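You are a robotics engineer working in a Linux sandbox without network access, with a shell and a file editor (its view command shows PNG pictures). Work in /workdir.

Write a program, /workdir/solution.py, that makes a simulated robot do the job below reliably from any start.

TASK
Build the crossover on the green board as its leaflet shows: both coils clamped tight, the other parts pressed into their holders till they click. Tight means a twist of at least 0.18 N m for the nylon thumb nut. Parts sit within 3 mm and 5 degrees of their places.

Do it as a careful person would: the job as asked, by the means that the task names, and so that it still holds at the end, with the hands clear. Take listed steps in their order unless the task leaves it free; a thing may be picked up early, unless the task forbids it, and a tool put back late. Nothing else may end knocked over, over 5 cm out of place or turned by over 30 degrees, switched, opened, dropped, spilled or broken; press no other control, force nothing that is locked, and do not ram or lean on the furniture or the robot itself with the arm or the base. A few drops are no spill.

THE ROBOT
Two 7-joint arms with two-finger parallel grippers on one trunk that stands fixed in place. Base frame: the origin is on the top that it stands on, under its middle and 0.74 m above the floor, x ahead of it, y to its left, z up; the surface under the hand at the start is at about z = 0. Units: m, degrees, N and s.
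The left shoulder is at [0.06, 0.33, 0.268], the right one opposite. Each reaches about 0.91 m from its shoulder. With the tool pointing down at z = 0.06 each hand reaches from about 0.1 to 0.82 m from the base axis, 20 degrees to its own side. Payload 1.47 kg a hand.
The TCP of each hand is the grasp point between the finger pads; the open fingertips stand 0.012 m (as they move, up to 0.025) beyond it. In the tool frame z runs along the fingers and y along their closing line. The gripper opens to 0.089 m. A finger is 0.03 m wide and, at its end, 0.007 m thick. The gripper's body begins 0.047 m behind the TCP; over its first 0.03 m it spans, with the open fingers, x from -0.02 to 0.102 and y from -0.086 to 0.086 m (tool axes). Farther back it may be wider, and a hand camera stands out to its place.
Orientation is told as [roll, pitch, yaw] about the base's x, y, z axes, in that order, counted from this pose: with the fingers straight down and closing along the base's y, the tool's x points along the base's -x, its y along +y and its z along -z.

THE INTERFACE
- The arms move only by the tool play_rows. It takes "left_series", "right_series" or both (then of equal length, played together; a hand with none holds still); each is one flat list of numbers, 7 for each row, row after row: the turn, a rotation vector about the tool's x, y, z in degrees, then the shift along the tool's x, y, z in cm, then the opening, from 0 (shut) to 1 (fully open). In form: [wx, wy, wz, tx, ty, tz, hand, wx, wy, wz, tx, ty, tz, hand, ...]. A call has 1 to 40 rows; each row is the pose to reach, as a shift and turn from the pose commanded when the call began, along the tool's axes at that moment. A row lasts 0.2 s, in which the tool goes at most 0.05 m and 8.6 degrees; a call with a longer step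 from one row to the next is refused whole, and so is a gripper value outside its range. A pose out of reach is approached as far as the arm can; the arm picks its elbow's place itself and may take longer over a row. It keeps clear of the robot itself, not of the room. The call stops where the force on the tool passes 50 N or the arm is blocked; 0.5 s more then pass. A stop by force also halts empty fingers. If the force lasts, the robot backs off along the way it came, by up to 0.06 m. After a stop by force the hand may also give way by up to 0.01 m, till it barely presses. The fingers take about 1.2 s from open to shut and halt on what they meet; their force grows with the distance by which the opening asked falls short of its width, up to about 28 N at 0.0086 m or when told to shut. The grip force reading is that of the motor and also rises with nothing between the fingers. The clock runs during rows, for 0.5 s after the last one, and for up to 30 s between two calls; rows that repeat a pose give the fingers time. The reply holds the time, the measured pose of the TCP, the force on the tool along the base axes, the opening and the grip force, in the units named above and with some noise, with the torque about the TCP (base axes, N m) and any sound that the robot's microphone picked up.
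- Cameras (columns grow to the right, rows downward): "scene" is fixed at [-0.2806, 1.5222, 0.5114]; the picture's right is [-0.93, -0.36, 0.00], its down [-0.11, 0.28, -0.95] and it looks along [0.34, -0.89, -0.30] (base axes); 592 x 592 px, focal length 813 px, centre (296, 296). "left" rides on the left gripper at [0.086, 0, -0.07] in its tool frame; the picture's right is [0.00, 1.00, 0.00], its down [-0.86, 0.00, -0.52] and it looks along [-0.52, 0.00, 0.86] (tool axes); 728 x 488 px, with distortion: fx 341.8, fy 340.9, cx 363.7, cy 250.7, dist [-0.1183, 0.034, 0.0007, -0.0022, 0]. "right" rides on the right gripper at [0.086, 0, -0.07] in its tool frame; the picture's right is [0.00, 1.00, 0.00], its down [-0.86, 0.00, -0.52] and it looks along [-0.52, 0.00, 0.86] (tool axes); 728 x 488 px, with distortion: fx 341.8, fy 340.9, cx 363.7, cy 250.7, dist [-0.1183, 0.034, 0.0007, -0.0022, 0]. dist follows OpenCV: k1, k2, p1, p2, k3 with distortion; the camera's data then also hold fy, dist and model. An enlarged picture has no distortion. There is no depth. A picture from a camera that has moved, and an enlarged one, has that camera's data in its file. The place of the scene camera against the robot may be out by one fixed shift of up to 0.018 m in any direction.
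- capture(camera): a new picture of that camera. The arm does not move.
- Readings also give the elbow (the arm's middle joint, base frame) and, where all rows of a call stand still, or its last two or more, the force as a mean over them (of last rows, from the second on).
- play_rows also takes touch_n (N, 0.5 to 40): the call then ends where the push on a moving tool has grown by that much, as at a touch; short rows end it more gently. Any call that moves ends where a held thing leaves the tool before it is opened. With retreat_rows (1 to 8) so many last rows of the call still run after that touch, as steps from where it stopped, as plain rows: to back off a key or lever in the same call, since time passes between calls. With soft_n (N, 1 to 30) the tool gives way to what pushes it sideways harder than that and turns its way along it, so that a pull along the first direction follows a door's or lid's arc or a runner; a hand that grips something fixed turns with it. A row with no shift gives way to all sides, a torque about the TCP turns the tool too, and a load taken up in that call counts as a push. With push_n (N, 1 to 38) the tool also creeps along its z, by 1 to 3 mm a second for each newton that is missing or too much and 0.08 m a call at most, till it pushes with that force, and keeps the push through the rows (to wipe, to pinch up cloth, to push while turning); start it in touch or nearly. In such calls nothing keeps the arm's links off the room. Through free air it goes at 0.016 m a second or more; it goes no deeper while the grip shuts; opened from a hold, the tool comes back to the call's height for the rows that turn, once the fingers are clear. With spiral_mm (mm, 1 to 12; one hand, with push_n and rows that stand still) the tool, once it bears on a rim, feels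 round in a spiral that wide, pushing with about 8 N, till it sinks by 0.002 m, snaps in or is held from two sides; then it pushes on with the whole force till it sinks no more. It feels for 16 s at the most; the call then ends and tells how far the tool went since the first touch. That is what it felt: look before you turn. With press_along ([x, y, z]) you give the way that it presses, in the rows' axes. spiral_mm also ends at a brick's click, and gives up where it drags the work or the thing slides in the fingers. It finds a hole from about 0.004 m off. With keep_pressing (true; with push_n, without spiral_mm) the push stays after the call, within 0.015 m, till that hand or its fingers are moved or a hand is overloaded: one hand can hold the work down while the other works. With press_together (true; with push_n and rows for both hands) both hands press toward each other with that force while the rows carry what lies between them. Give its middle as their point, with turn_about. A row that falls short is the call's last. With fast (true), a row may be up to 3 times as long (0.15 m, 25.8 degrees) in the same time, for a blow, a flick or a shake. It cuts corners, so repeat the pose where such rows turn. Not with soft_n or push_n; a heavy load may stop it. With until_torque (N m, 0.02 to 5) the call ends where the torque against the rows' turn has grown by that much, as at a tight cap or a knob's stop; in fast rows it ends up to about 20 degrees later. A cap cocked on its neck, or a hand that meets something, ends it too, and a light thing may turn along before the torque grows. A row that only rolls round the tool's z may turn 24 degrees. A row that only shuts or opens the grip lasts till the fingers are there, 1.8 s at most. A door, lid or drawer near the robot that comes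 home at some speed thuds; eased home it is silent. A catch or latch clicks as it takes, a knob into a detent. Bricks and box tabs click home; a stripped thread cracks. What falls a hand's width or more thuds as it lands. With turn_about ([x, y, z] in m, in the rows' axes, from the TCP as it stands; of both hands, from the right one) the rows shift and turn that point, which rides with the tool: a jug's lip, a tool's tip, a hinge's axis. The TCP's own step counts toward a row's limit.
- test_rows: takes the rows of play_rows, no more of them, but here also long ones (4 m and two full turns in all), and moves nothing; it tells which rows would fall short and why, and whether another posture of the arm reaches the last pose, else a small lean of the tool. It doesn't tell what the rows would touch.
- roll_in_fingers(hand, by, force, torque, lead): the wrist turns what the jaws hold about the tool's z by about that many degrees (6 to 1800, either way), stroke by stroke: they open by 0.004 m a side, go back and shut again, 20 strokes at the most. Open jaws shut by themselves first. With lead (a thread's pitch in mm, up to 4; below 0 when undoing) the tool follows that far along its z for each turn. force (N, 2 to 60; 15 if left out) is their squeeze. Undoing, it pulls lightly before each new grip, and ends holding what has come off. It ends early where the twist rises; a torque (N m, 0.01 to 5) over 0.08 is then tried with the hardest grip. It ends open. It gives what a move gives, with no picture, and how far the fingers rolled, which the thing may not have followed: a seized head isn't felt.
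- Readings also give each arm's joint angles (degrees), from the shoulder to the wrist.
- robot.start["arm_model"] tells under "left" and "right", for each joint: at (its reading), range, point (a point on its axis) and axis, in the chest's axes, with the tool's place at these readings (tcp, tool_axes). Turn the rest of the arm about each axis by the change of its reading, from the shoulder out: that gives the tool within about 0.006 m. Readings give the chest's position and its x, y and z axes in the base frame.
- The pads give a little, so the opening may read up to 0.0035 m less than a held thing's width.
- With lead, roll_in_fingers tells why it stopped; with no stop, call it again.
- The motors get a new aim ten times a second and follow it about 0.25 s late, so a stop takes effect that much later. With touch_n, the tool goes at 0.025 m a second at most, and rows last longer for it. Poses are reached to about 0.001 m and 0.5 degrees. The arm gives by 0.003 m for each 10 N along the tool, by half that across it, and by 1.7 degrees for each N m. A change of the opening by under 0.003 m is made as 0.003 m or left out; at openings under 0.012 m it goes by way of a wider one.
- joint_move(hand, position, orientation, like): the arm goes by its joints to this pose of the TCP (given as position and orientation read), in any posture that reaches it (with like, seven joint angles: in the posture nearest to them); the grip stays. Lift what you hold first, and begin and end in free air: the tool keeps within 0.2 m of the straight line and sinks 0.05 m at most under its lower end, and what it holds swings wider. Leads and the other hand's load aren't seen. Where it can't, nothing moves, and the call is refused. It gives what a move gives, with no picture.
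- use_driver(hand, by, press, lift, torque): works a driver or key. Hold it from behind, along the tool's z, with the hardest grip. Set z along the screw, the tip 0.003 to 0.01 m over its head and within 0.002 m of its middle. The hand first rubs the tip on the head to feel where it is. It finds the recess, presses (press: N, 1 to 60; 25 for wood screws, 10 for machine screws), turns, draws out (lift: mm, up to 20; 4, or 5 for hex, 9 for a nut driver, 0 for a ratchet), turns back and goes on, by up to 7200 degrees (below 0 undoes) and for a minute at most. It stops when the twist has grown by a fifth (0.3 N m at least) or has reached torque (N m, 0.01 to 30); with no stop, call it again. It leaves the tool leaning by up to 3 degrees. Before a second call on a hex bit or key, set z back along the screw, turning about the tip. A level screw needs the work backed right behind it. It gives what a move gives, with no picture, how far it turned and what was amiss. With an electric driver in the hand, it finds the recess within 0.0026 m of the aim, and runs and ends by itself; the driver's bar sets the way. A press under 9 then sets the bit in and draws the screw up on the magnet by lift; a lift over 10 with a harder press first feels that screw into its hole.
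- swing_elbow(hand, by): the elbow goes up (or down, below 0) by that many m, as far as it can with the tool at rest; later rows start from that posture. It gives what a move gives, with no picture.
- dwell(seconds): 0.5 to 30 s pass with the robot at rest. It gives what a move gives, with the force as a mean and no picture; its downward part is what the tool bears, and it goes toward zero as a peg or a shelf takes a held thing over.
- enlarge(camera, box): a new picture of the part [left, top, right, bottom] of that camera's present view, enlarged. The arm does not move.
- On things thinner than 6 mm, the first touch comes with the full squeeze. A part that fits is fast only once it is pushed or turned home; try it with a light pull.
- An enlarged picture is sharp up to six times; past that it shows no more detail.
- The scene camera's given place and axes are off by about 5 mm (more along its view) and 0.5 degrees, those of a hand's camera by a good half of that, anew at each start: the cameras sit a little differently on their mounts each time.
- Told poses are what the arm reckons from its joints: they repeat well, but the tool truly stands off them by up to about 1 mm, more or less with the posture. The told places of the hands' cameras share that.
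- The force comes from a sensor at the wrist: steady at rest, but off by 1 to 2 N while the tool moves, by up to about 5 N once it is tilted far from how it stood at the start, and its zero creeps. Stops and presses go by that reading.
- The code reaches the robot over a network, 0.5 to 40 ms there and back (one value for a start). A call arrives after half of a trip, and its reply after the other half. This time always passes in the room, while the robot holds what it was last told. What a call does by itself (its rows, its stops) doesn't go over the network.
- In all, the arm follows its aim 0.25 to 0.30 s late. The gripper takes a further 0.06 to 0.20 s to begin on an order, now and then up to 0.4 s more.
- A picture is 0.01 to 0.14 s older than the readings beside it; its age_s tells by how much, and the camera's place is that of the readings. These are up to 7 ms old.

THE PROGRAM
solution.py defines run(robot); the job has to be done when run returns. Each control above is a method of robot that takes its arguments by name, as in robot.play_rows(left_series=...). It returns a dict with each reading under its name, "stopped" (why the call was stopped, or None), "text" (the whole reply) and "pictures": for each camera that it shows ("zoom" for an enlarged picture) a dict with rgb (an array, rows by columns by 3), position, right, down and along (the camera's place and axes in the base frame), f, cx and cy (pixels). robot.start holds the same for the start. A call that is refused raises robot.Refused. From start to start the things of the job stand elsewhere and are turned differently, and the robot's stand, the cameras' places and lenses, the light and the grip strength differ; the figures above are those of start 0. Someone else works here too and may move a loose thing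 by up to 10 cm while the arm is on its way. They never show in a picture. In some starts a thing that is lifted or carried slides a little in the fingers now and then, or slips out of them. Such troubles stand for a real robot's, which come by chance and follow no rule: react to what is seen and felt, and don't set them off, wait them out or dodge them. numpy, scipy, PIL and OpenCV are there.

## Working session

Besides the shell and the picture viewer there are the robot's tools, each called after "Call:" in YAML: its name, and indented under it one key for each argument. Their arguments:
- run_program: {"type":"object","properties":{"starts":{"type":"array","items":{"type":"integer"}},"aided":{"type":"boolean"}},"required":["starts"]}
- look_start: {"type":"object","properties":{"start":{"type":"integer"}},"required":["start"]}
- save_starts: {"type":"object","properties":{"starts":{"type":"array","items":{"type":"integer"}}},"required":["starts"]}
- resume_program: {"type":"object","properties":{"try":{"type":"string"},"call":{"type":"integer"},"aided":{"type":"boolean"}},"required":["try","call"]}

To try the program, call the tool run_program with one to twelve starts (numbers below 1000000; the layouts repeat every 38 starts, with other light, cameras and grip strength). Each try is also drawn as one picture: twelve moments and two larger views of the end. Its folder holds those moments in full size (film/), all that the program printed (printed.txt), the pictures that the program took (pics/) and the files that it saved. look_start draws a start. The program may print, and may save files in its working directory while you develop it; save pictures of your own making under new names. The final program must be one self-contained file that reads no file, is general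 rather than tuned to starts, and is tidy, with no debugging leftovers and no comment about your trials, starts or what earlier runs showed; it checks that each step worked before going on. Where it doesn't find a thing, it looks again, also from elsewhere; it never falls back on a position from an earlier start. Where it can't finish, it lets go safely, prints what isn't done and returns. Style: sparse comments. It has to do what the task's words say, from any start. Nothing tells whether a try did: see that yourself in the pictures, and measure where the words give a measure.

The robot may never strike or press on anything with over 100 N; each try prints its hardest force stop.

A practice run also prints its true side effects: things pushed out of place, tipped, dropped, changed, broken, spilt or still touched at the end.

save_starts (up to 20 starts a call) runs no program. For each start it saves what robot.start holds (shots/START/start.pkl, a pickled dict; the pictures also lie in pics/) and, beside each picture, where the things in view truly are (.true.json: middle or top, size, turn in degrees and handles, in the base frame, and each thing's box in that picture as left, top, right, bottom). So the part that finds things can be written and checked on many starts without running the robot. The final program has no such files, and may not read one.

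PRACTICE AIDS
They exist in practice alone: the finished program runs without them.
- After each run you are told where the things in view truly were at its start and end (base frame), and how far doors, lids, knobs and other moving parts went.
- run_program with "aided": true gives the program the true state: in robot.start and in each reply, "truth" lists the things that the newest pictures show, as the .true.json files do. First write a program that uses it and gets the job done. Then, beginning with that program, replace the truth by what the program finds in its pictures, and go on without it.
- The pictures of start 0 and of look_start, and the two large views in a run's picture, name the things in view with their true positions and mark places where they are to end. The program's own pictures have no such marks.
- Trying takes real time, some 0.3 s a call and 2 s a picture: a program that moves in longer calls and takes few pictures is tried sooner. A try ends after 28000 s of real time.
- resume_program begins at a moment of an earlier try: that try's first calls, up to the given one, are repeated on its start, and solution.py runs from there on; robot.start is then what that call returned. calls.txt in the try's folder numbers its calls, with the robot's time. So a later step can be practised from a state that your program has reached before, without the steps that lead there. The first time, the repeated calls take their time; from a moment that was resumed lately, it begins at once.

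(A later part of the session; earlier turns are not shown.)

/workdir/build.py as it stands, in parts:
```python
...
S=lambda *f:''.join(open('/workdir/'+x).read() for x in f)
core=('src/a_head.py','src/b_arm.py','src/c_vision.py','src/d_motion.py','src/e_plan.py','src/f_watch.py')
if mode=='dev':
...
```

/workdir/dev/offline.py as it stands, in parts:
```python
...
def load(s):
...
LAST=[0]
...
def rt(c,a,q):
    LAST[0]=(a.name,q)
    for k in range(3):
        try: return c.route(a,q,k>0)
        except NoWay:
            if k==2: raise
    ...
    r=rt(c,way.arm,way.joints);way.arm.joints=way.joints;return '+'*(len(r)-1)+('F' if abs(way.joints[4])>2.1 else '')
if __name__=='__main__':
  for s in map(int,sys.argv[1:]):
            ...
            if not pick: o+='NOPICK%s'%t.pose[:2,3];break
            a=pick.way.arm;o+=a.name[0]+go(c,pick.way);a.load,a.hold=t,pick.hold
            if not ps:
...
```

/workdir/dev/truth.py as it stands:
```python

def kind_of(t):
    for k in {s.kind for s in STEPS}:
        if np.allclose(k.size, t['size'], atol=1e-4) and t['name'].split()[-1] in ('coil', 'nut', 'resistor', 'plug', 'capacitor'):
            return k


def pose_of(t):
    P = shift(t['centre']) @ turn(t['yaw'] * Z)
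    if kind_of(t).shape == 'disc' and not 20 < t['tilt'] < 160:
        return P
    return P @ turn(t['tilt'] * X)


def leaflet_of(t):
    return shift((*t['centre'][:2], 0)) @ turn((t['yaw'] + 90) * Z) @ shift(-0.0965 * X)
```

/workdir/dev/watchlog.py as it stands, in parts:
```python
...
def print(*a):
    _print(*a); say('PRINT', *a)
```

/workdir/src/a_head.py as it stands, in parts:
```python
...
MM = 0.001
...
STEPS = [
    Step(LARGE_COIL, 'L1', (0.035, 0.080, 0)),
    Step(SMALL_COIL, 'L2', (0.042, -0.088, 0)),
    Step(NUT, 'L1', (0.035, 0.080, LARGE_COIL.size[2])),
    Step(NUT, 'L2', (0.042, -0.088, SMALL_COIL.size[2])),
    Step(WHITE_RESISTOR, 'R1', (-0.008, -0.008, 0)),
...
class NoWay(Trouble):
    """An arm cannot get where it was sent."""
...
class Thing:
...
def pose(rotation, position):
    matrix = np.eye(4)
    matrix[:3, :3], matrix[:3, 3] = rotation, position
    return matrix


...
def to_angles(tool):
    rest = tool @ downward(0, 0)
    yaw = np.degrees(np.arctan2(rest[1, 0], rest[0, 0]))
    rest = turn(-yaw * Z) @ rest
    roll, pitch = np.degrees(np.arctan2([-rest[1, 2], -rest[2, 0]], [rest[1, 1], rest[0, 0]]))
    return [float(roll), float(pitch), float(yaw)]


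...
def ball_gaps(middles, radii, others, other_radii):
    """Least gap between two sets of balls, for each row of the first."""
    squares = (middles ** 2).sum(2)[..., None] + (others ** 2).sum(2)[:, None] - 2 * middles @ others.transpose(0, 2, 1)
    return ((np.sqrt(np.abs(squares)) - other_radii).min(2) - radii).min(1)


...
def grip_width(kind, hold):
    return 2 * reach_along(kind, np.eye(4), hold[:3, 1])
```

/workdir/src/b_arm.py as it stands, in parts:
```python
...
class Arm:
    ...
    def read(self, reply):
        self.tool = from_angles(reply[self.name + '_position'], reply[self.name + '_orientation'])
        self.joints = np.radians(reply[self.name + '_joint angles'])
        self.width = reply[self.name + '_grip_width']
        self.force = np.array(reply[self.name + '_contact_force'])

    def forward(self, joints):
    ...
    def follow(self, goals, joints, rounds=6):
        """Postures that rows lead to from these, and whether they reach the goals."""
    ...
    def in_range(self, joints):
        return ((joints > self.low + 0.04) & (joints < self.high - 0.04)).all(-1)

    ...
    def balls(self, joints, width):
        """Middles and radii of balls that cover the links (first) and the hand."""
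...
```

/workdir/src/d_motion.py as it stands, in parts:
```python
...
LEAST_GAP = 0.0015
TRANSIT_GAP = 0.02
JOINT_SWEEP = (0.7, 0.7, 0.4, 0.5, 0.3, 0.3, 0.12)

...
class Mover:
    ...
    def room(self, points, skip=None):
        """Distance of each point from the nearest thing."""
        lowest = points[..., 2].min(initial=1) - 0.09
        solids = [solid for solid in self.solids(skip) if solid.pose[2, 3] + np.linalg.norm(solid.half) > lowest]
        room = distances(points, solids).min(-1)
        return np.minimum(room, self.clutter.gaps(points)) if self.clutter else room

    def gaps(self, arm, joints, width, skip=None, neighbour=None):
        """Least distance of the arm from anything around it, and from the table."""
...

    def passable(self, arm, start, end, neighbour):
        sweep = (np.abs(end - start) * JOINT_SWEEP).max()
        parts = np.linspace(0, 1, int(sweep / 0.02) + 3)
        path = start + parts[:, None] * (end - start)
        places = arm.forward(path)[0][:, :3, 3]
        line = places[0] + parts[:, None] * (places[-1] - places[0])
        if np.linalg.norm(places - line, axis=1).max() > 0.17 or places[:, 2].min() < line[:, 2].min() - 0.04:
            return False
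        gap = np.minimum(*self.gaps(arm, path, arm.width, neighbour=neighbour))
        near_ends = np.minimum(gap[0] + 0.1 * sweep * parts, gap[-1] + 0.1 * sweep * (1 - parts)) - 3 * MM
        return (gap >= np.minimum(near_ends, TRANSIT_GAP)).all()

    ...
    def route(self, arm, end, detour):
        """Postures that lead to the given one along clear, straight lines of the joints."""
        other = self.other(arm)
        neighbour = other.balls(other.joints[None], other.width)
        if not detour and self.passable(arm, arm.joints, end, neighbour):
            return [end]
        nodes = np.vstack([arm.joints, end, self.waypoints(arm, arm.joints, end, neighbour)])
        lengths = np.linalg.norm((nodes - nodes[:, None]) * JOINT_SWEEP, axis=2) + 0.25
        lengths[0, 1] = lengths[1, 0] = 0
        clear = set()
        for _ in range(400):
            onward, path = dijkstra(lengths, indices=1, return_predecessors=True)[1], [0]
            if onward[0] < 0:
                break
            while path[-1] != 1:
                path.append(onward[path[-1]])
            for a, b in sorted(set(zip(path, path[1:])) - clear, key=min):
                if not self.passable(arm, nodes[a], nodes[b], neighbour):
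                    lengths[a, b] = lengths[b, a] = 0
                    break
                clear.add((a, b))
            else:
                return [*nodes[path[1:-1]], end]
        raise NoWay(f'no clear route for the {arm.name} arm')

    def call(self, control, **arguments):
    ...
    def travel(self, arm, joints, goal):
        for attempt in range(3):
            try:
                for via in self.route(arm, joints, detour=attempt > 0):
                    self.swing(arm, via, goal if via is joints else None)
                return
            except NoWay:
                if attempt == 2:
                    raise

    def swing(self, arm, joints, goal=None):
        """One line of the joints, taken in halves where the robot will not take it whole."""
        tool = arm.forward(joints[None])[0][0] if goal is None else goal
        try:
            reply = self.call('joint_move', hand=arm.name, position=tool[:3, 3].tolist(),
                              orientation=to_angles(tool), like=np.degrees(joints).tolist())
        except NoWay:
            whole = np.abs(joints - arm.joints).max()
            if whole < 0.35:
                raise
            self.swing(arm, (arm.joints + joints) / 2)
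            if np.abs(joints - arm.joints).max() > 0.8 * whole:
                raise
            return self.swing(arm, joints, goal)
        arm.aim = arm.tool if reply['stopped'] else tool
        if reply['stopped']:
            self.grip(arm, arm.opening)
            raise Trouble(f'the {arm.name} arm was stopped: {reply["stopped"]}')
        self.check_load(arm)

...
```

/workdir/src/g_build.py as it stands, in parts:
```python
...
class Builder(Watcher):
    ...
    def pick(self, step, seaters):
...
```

```bash
cd /workdir && python3 - <<'E'
s=open('src/d_motion.py').read()
old=s[s.index("    def passable("):s.index("        lengths = np.linalg.norm((nodes")]
new='''    def passable(self, arm, start, end, neighbour, margin):
        sweep = (np.abs(end - start) * JOINT_SWEEP).max()
        parts = np.linspace(0, 1, int(sweep / margin) + 3)
        path = start + parts[:, None] * (end - start)
        places = arm.forward(path)[0][:, :3, 3]
        line = places[0] + parts[:, None] * (places[-1] - places[0])
        if np.linalg.norm(places - line, axis=1).max() > 0.17 or places[:, 2].min() < line[:, 2].min() - 0.04:
            return False
        gap = np.minimum(*self.gaps(arm, path, arm.width, neighbour=neighbour))
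        near_ends = np.minimum(gap[0] + 5 * margin * sweep * parts, gap[-1] + 5 * margin * sweep * (1 - parts)) - 3 * MM
        return (gap >= np.minimum(near_ends, margin)).all()

    def waypoints(self, arm, start, end, neighbour, margin):
        """Clear postures over both ends and between them."""
        ends = np.repeat([start, end], 16, 0)
        lifted = arm.forward(ends)[0]
        lifted[:, :3, 3] += self.random.uniform((-0.06, -0.06, 0.02), (0.06, 0.06, 0.18), (len(ends), 3))
        along, raised, astray = self.random.random((3, 240, 1))
        vias = start + np.clip(1.6 * along - 0.3, 0, 1) * (end - start)
        vias[:, 1:6] += raised * (arm.rest - vias)[:, 1:6] * np.sin(np.pi * along)
        vias = np.vstack([arm.follow(lifted, ends)[0], vias + self.random.normal(0, 0.5, vias.shape) * astray])
        gap = np.minimum(*self.gaps(arm, vias, arm.width, None, neighbour))
        return vias[arm.in_range(vias) & (gap > 1.3 * margin) & (np.abs(np.sin(vias[:, 5])) > 0.2)][:110]

    def route(self, arm, end, margin, direct):
        """Postures that lead to the given one along clear, straight lines of the joints."""
        other = self.other(arm)
        neighbour = other.balls(other.joints[None], other.width)
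        if direct and self.passable(arm, arm.joints, end, neighbour, margin):
            return [end]
        nodes = np.vstack([arm.joints, end, self.waypoints(arm, arm.joints, end, neighbour, margin)])
'''
s=s.replace(old,new)
s=s.replace("if not self.passable(arm, nodes[a], nodes[b], neighbour):","if not self.passable(arm, nodes[a], nodes[b], neighbour, margin):")
s=s.replace('''        for attempt in range(3):
            try:
                for via in self.route(arm, joints, detour=attempt > 0):
                    self.swing(arm, via, goal if via is joints else None)
                return
            except NoWay:
                if attempt == 2:
                    raise
''','''        for attempt, margin in enumerate(TRANSIT_GAPS):
            try:
                for via in self.route(arm, joints, margin, direct=not attempt):
                    self.swing(arm, via, goal if via is joints else None)
                return
            except NoWay:
                if attempt == len(TRANSIT_GAPS) - 1:
                    raise
''')
s=s.replace("TRANSIT_GAP = 0.02\n","TRANSIT_GAPS = (0.02, 0.02, 0.014, 0.009)\n")
open('src/d_motion.py','w').write(s)
s=open('dev/offline.py').read()
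old=s[s.index("    for k in range(3):"):s.index("if __name__")]
new='''    for k,m in enumerate(TRANSIT_GAPS):
        try: r=c.route(a,q,m,k==0); return '+'*(len(r)-1)+'#'*k
        except NoWay:
            if k==3: raise
def go(c,way):
    o=c.other(way.arm);n=''
    if not o.load and abs(o.joints-o.rest).max()>.15: n=rt(c,o,o.rest).replace('+','');o.joints=o.rest
    r=rt(c,way.arm,way.joints);way.arm.joints=way.joints;return n+r+('F' if abs(way.joints[4])>2.1 else '')
'''
s=s.replace(old,new)
s=s.replace("a=pick.way.arm;o+=a.name[0]+go(c,pick.way);","a=pick.way.arm;o+=a.name[0]+go(c,pick.way);a.width=grip_width(t.kind,pick.hold);")
open('dev/offline.py','w').write(s)
E
export OMP_NUM_THREADS=1 OPENBLAS_NUM_THREADS=1; (python3 dev/offline.py $(seq 0 2 37) > /tmp/o0.txt 2>&1 &); timeout 560 python3 dev/offline.py $(seq 1 2 37) > /tmp/o1.txt 2>&1; sleep 15; cat /tmp/o0.txt /tmp/o1.txt | sort -n | awk '{o=""; for(i=3;i<=NF;i++) if($i ~ /[!#]|NO|xx/) o=o" "$i; if(o!="") print $1" "$2 o}'
```

```text
0 16s R1:l~0+r+xs## R2:rxs###+F C3:l+~0++r+xs##+F
9 14s R1:l~0r+xxx+s R2:r+xxxs+F IN:l+~0+r+xxx+s OUT:r+~15rxxx+s+F C3:l+~0r+xxx+s C1:rxxxs C2:l~0r+xxx+s
11 25s C3:r++!no_clear_route_for_the_right_arm
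24 19s R1:l++F!no_clear_route_for_the_left_arm
35 11s R1:l~15+r+xxs### R2:l~0r+xx+s IN:r+xx+s+F C1:rxs#
```

```bash
cd /workdir && cat > /tmp/r2.py <<'E'
import sys,os; os.environ['STOP']='1'
try: exec(open('/workdir/dev/offline.py').read())
except Exception as e:
    print(e,o); name,q=LAST[0]; a=c.arms[name=='right']; b=c.other(a); nb=b.balls(b.joints[None],b.width)
    print(name,np.degrees([a.joints,q]).round(), a.forward(np.array([a.joints,q]))[0][:,:3,2:].transpose(0,2,1).reshape(2,6), a.width, a.load and a.load.pose[:3,3])
    path=a.joints+np.linspace(0,1,15)[:,None]*(q-a.joints); print(c.gaps(a,path,a.width,None,nb))
    for j in (a.joints,q):
        m,r=a.balls(j[None],a.width); g=(c.room(m)[0]-r)[5:]; print(g.argmin()+5,'room %.3f'%g.min(),m[0,g.argmin()+5],'self',ball_gaps(m[:,10:],r[10:],m[:,:5],r[:5]+.016))
    for mg in (.02,.009):
        W=c.waypoints(a,a.joints,q,nb,mg); print(len(W),'from start',sum(c.passable(a,a.joints,w,nb,mg) for w in W),'to end',sum(c.passable(a,w,q,nb,mg) for w in W))
E
python3 /tmp/r2.py 11; python3 /tmp/r2.py 24
```

```text
no clear route for the right arm C3:r++!no_clear_route_for_the_right_arm
right [[-135.  -20.   -3.  164.   18.   79. -164.]
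 [  17.   29.   37.  135.  -23.  -18.  -10.]] [[ 0.68   0.195 -0.707  0.024 -0.46   0.107]
 [ 0.123  0.696 -0.707  0.333  0.182  0.107]] 0.050411734659429566 [ 0.061 -0.449  0.011]
(array([ 0.015,  0.047,  0.048,  0.018, -0.03 , -0.037, -0.018, -0.015, -0.016,  0.045, -0.022, -0.044, -0.04 , -0.029,  0.071]), array([ 0.061,  0.044,  0.029,  0.018,  0.008,  0.001, -0.005, -0.009, -0.011, -0.01 , -0.005,  0.004,  0.017,  0.036,  0.061]))
37 room 0.028 [ 0.037 -0.426  0.101] self [0.015]
54 room 0.071 [0.334 0.188 0.09 ] self [0.193]
90 from start 51 to end 13
110 from start 57 to end 14
no clear route for the left arm R1:l++F!no_clear_route_for_the_left_arm
left [[  21.   24.  -30.  110. -165.  -50.  -15.]
 [  17.   21.   -0.  128.   66.  104.   28.]] [[ 0.     0.    -1.     0.45   0.346  0.108]
 [-0.707 -0.707 -0.     0.291  0.011  0.203]] 0.06 [0.457 0.346 0.007]
(array([ 0.063,  0.003, -0.029, -0.032, -0.034, -0.04 , -0.04 , -0.04 , -0.022, -0.022, -0.022, -0.02 ,  0.007,  0.016,  0.038]), array([ 0.06 ,  0.052,  0.06 ,  0.075,  0.086,  0.086,  0.073,  0.049,  0.02 , -0.003, -0.012,  0.001,  0.024,  0.049,  0.095]))
54 room 0.063 [0.457 0.346 0.092] self [0.204]
48 room 0.038 [0.331 0.067 0.117] self [0.166]
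110 from start 21 to end 71
110 from start 30 to end 55
```

```bash
cd /workdir && cat >> /tmp/r2.py <<'E'
    pickle.dump(c.__dict__|dict(robot=None,clutter=None,things=[(t.kind.name,t.pose,t.seated,t is a.load) for t in c.things],scenery=None,arms=[(x.joints,x.width,x.hold) for x in c.arms],name=name,q=q),open(f'/tmp/hard{s}.pkl','wb'))
E
python3 /tmp/r2.py 11 >/dev/null & python3 /tmp/r2.py 24 > /dev/null; wait
python3 - <<'E'
s=open('/workdir/src/d_motion.py').read()
s=s.replace('''                    lengths[a, b] = lengths[b, a] = 0
                    break
''','''                    lengths[a, b] = lengths[b, a] = 0
                    lengths[[a, b]] += 0.03 * (lengths[[a, b]] > 0)
                    break
''')
s=s.replace("vias = np.vstack([arm.follow(lifted, ends)[0], vias +","vias = np.vstack([arm.rest, arm.follow(lifted, ends)[0], vias +")
open('/workdir/src/d_motion.py','w').write(s)
E
cat > /tmp/r3.py <<'E'
import sys; L=sys.argv[1:]; __name__='x'
exec(open('/workdir/dev/offline.py').read())
K={s.kind.name:s.kind for s in STEPS}
for s in L:
    c=load(int(s)); d=pickle.load(open(f'/tmp/hard{s}.pkl','rb')); c.things=[Thing(K[n],p,se) for n,p,se,_ in d['things']]
    for a,(j,w,h) in zip(c.arms,d['arms']): a.joints,a.width,a.hold=j,w,h
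    a=c.arms[d['name']=='right']; a.load=[t for t,x in zip(c.things,d['things']) if x[3]][0]
    for k in range(8):
        t0=time.process_time()
        try: r=len(c.route(a,d['q'],.02,False))
        except NoWay: r='X'
        print(s,r,'%.1fs'%(time.process_time()-t0),end=' | ')
    print()
E
python3 /tmp/r3.py 11 24
```

```text
11 X 1.0s | 11 X 1.0s | 11 X 1.0s | 11 3 0.9s | 11 X 1.0s | 11 3 0.8s | 11 3 1.0s | 11 3 1.1s | 
24 3 0.4s | 24 X 0.8s | 24 3 0.4s | 24 X 0.8s | 24 3 0.6s | 24 X 0.9s | 24 3 1.2s | 24 X 0.9s | 
```

```bash
cd /workdir && python3 - <<'E'
s=open('/workdir/src/d_motion.py').read()
s=s.replace('''        path = start + parts[:, None] * (end - start)
        places = arm.forward(path)[0][:, :3, 3]
        line = places[0] + parts[:, None] * (places[-1] - places[0])
        if np.linalg.norm(places - line, axis=1).max() > 0.17 or places[:, 2].min() < line[:, 2].min() - 0.04:
            return False
        gap = np.minimum(*self.gaps(arm, path, arm.width, neighbour=neighbour))
''','''        gap = np.minimum(*self.gaps(arm, start + parts[:, None] * (end - start), arm.width, neighbour=neighbour))
''')
old=s[s.index("    def swing("):s.index("        arm.aim = arm.tool if reply['stopped'] else tool")]
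new='''    def swing(self, arm, joints, goal=None):
        """One line of the joints, taken in halves where it strays far or the robot will not take it whole."""
        tools = arm.forward(np.linspace(arm.joints, joints, 20))[0]
        tool, places = tools[-1] if goal is None else goal, tools[:, :3, 3]
        line = np.linspace(places[0], places[-1], 20)
        try:
            if np.linalg.norm(places - line, axis=1).max() > 0.17 or places[:, 2].min() < line[:, 2].min() - 0.04:
                raise NoWay('the hand would stray from its line')
            reply = self.call('joint_move', hand=arm.name, position=tool[:3, 3].tolist(),
                              orientation=to_angles(tool), like=np.degrees(joints).tolist())
        except NoWay:
            whole = np.abs(joints - arm.joints).max()
            if whole < 0.35:
                raise
            self.swing(arm, (arm.joints + joints) / 2)
            if np.abs(joints - arm.joints).max() > 0.8 * whole:
                raise
            return self.swing(arm, joints, goal)
'''
s=s.replace(old,new)
s=s.replace("for _ in range(400):","for _ in range(900):")
open('/workdir/src/d_motion.py','w').write(s)
E
python3 /tmp/r3.py 11 24; grep -h "joint" runs/025_*/log.txt | grep -c . ; grep -c -i "refus" runs/025_*/calls.txt; head -c 600 runs/025_start13/calls.txt
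```

```text
11 3 5.9s | 11 3 4.3s | 11 3 5.9s | 11 3 3.3s | 11 3 3.6s | 11 3 4.0s | 11 3 3.9s | 11 3 4.8s | 
24 2 1.5s | 24 3 2.4s | 24 3 1.2s | 24 3 1.8s | 24 3 1.6s | 24 3 1.7s | 24 3 1.6s | 24 3 1.4s | 
214
runs/025_start13/calls.txt:0
runs/025_start14/calls.txt:0
1 1.3 s play_rows
2 2.2 s play_rows
3 4.9 s joint_move
4 6.6 s joint_move
5 6.6 s capture
6 12.4 s joint_move
7 12.4 s capture
8 14.9 s joint_move
9 14.9 s capture
10 16.7 s joint_move
11 16.7 s capture
12 19.3 s joint_move
13 19.3 s capture
14 21.4 s joint_move
15 21.5 s capture
16 24.2 s joint_move
17 24.2 s capture
18 26.3 s joint_move
19 28.9 s joint_move
20 28.9 s capture
21 34.6 s joint_move
22 34.6 s capture
23 37.1 s joint_move
24 37.1 s capture
25 38.9 s joint_move
26 38.9 s capture
27 42.2 s joint_move
28 42.2 s capture
29 44.5 s joint_move
30 44.5 s capture
31 46.4 s joint_move
32 4
```

```bash
cd /workdir && ls && wc -l src/*
```

```text
build.py
dev
last.sh
lg.sh
mk.py
mont.py
pics
probe.sh
runs
shots
solution.py
src
start0
tab.py
tab2.py
vd.py
view
vl.py
xb.sh
  176 src/a_head.py
  141 src/b_arm.py
  523 src/c_vision.py
  241 src/d_motion.py
  254 src/e_plan.py
  178 src/f_watch.py
  217 src/g_build.py
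 1730 total
```

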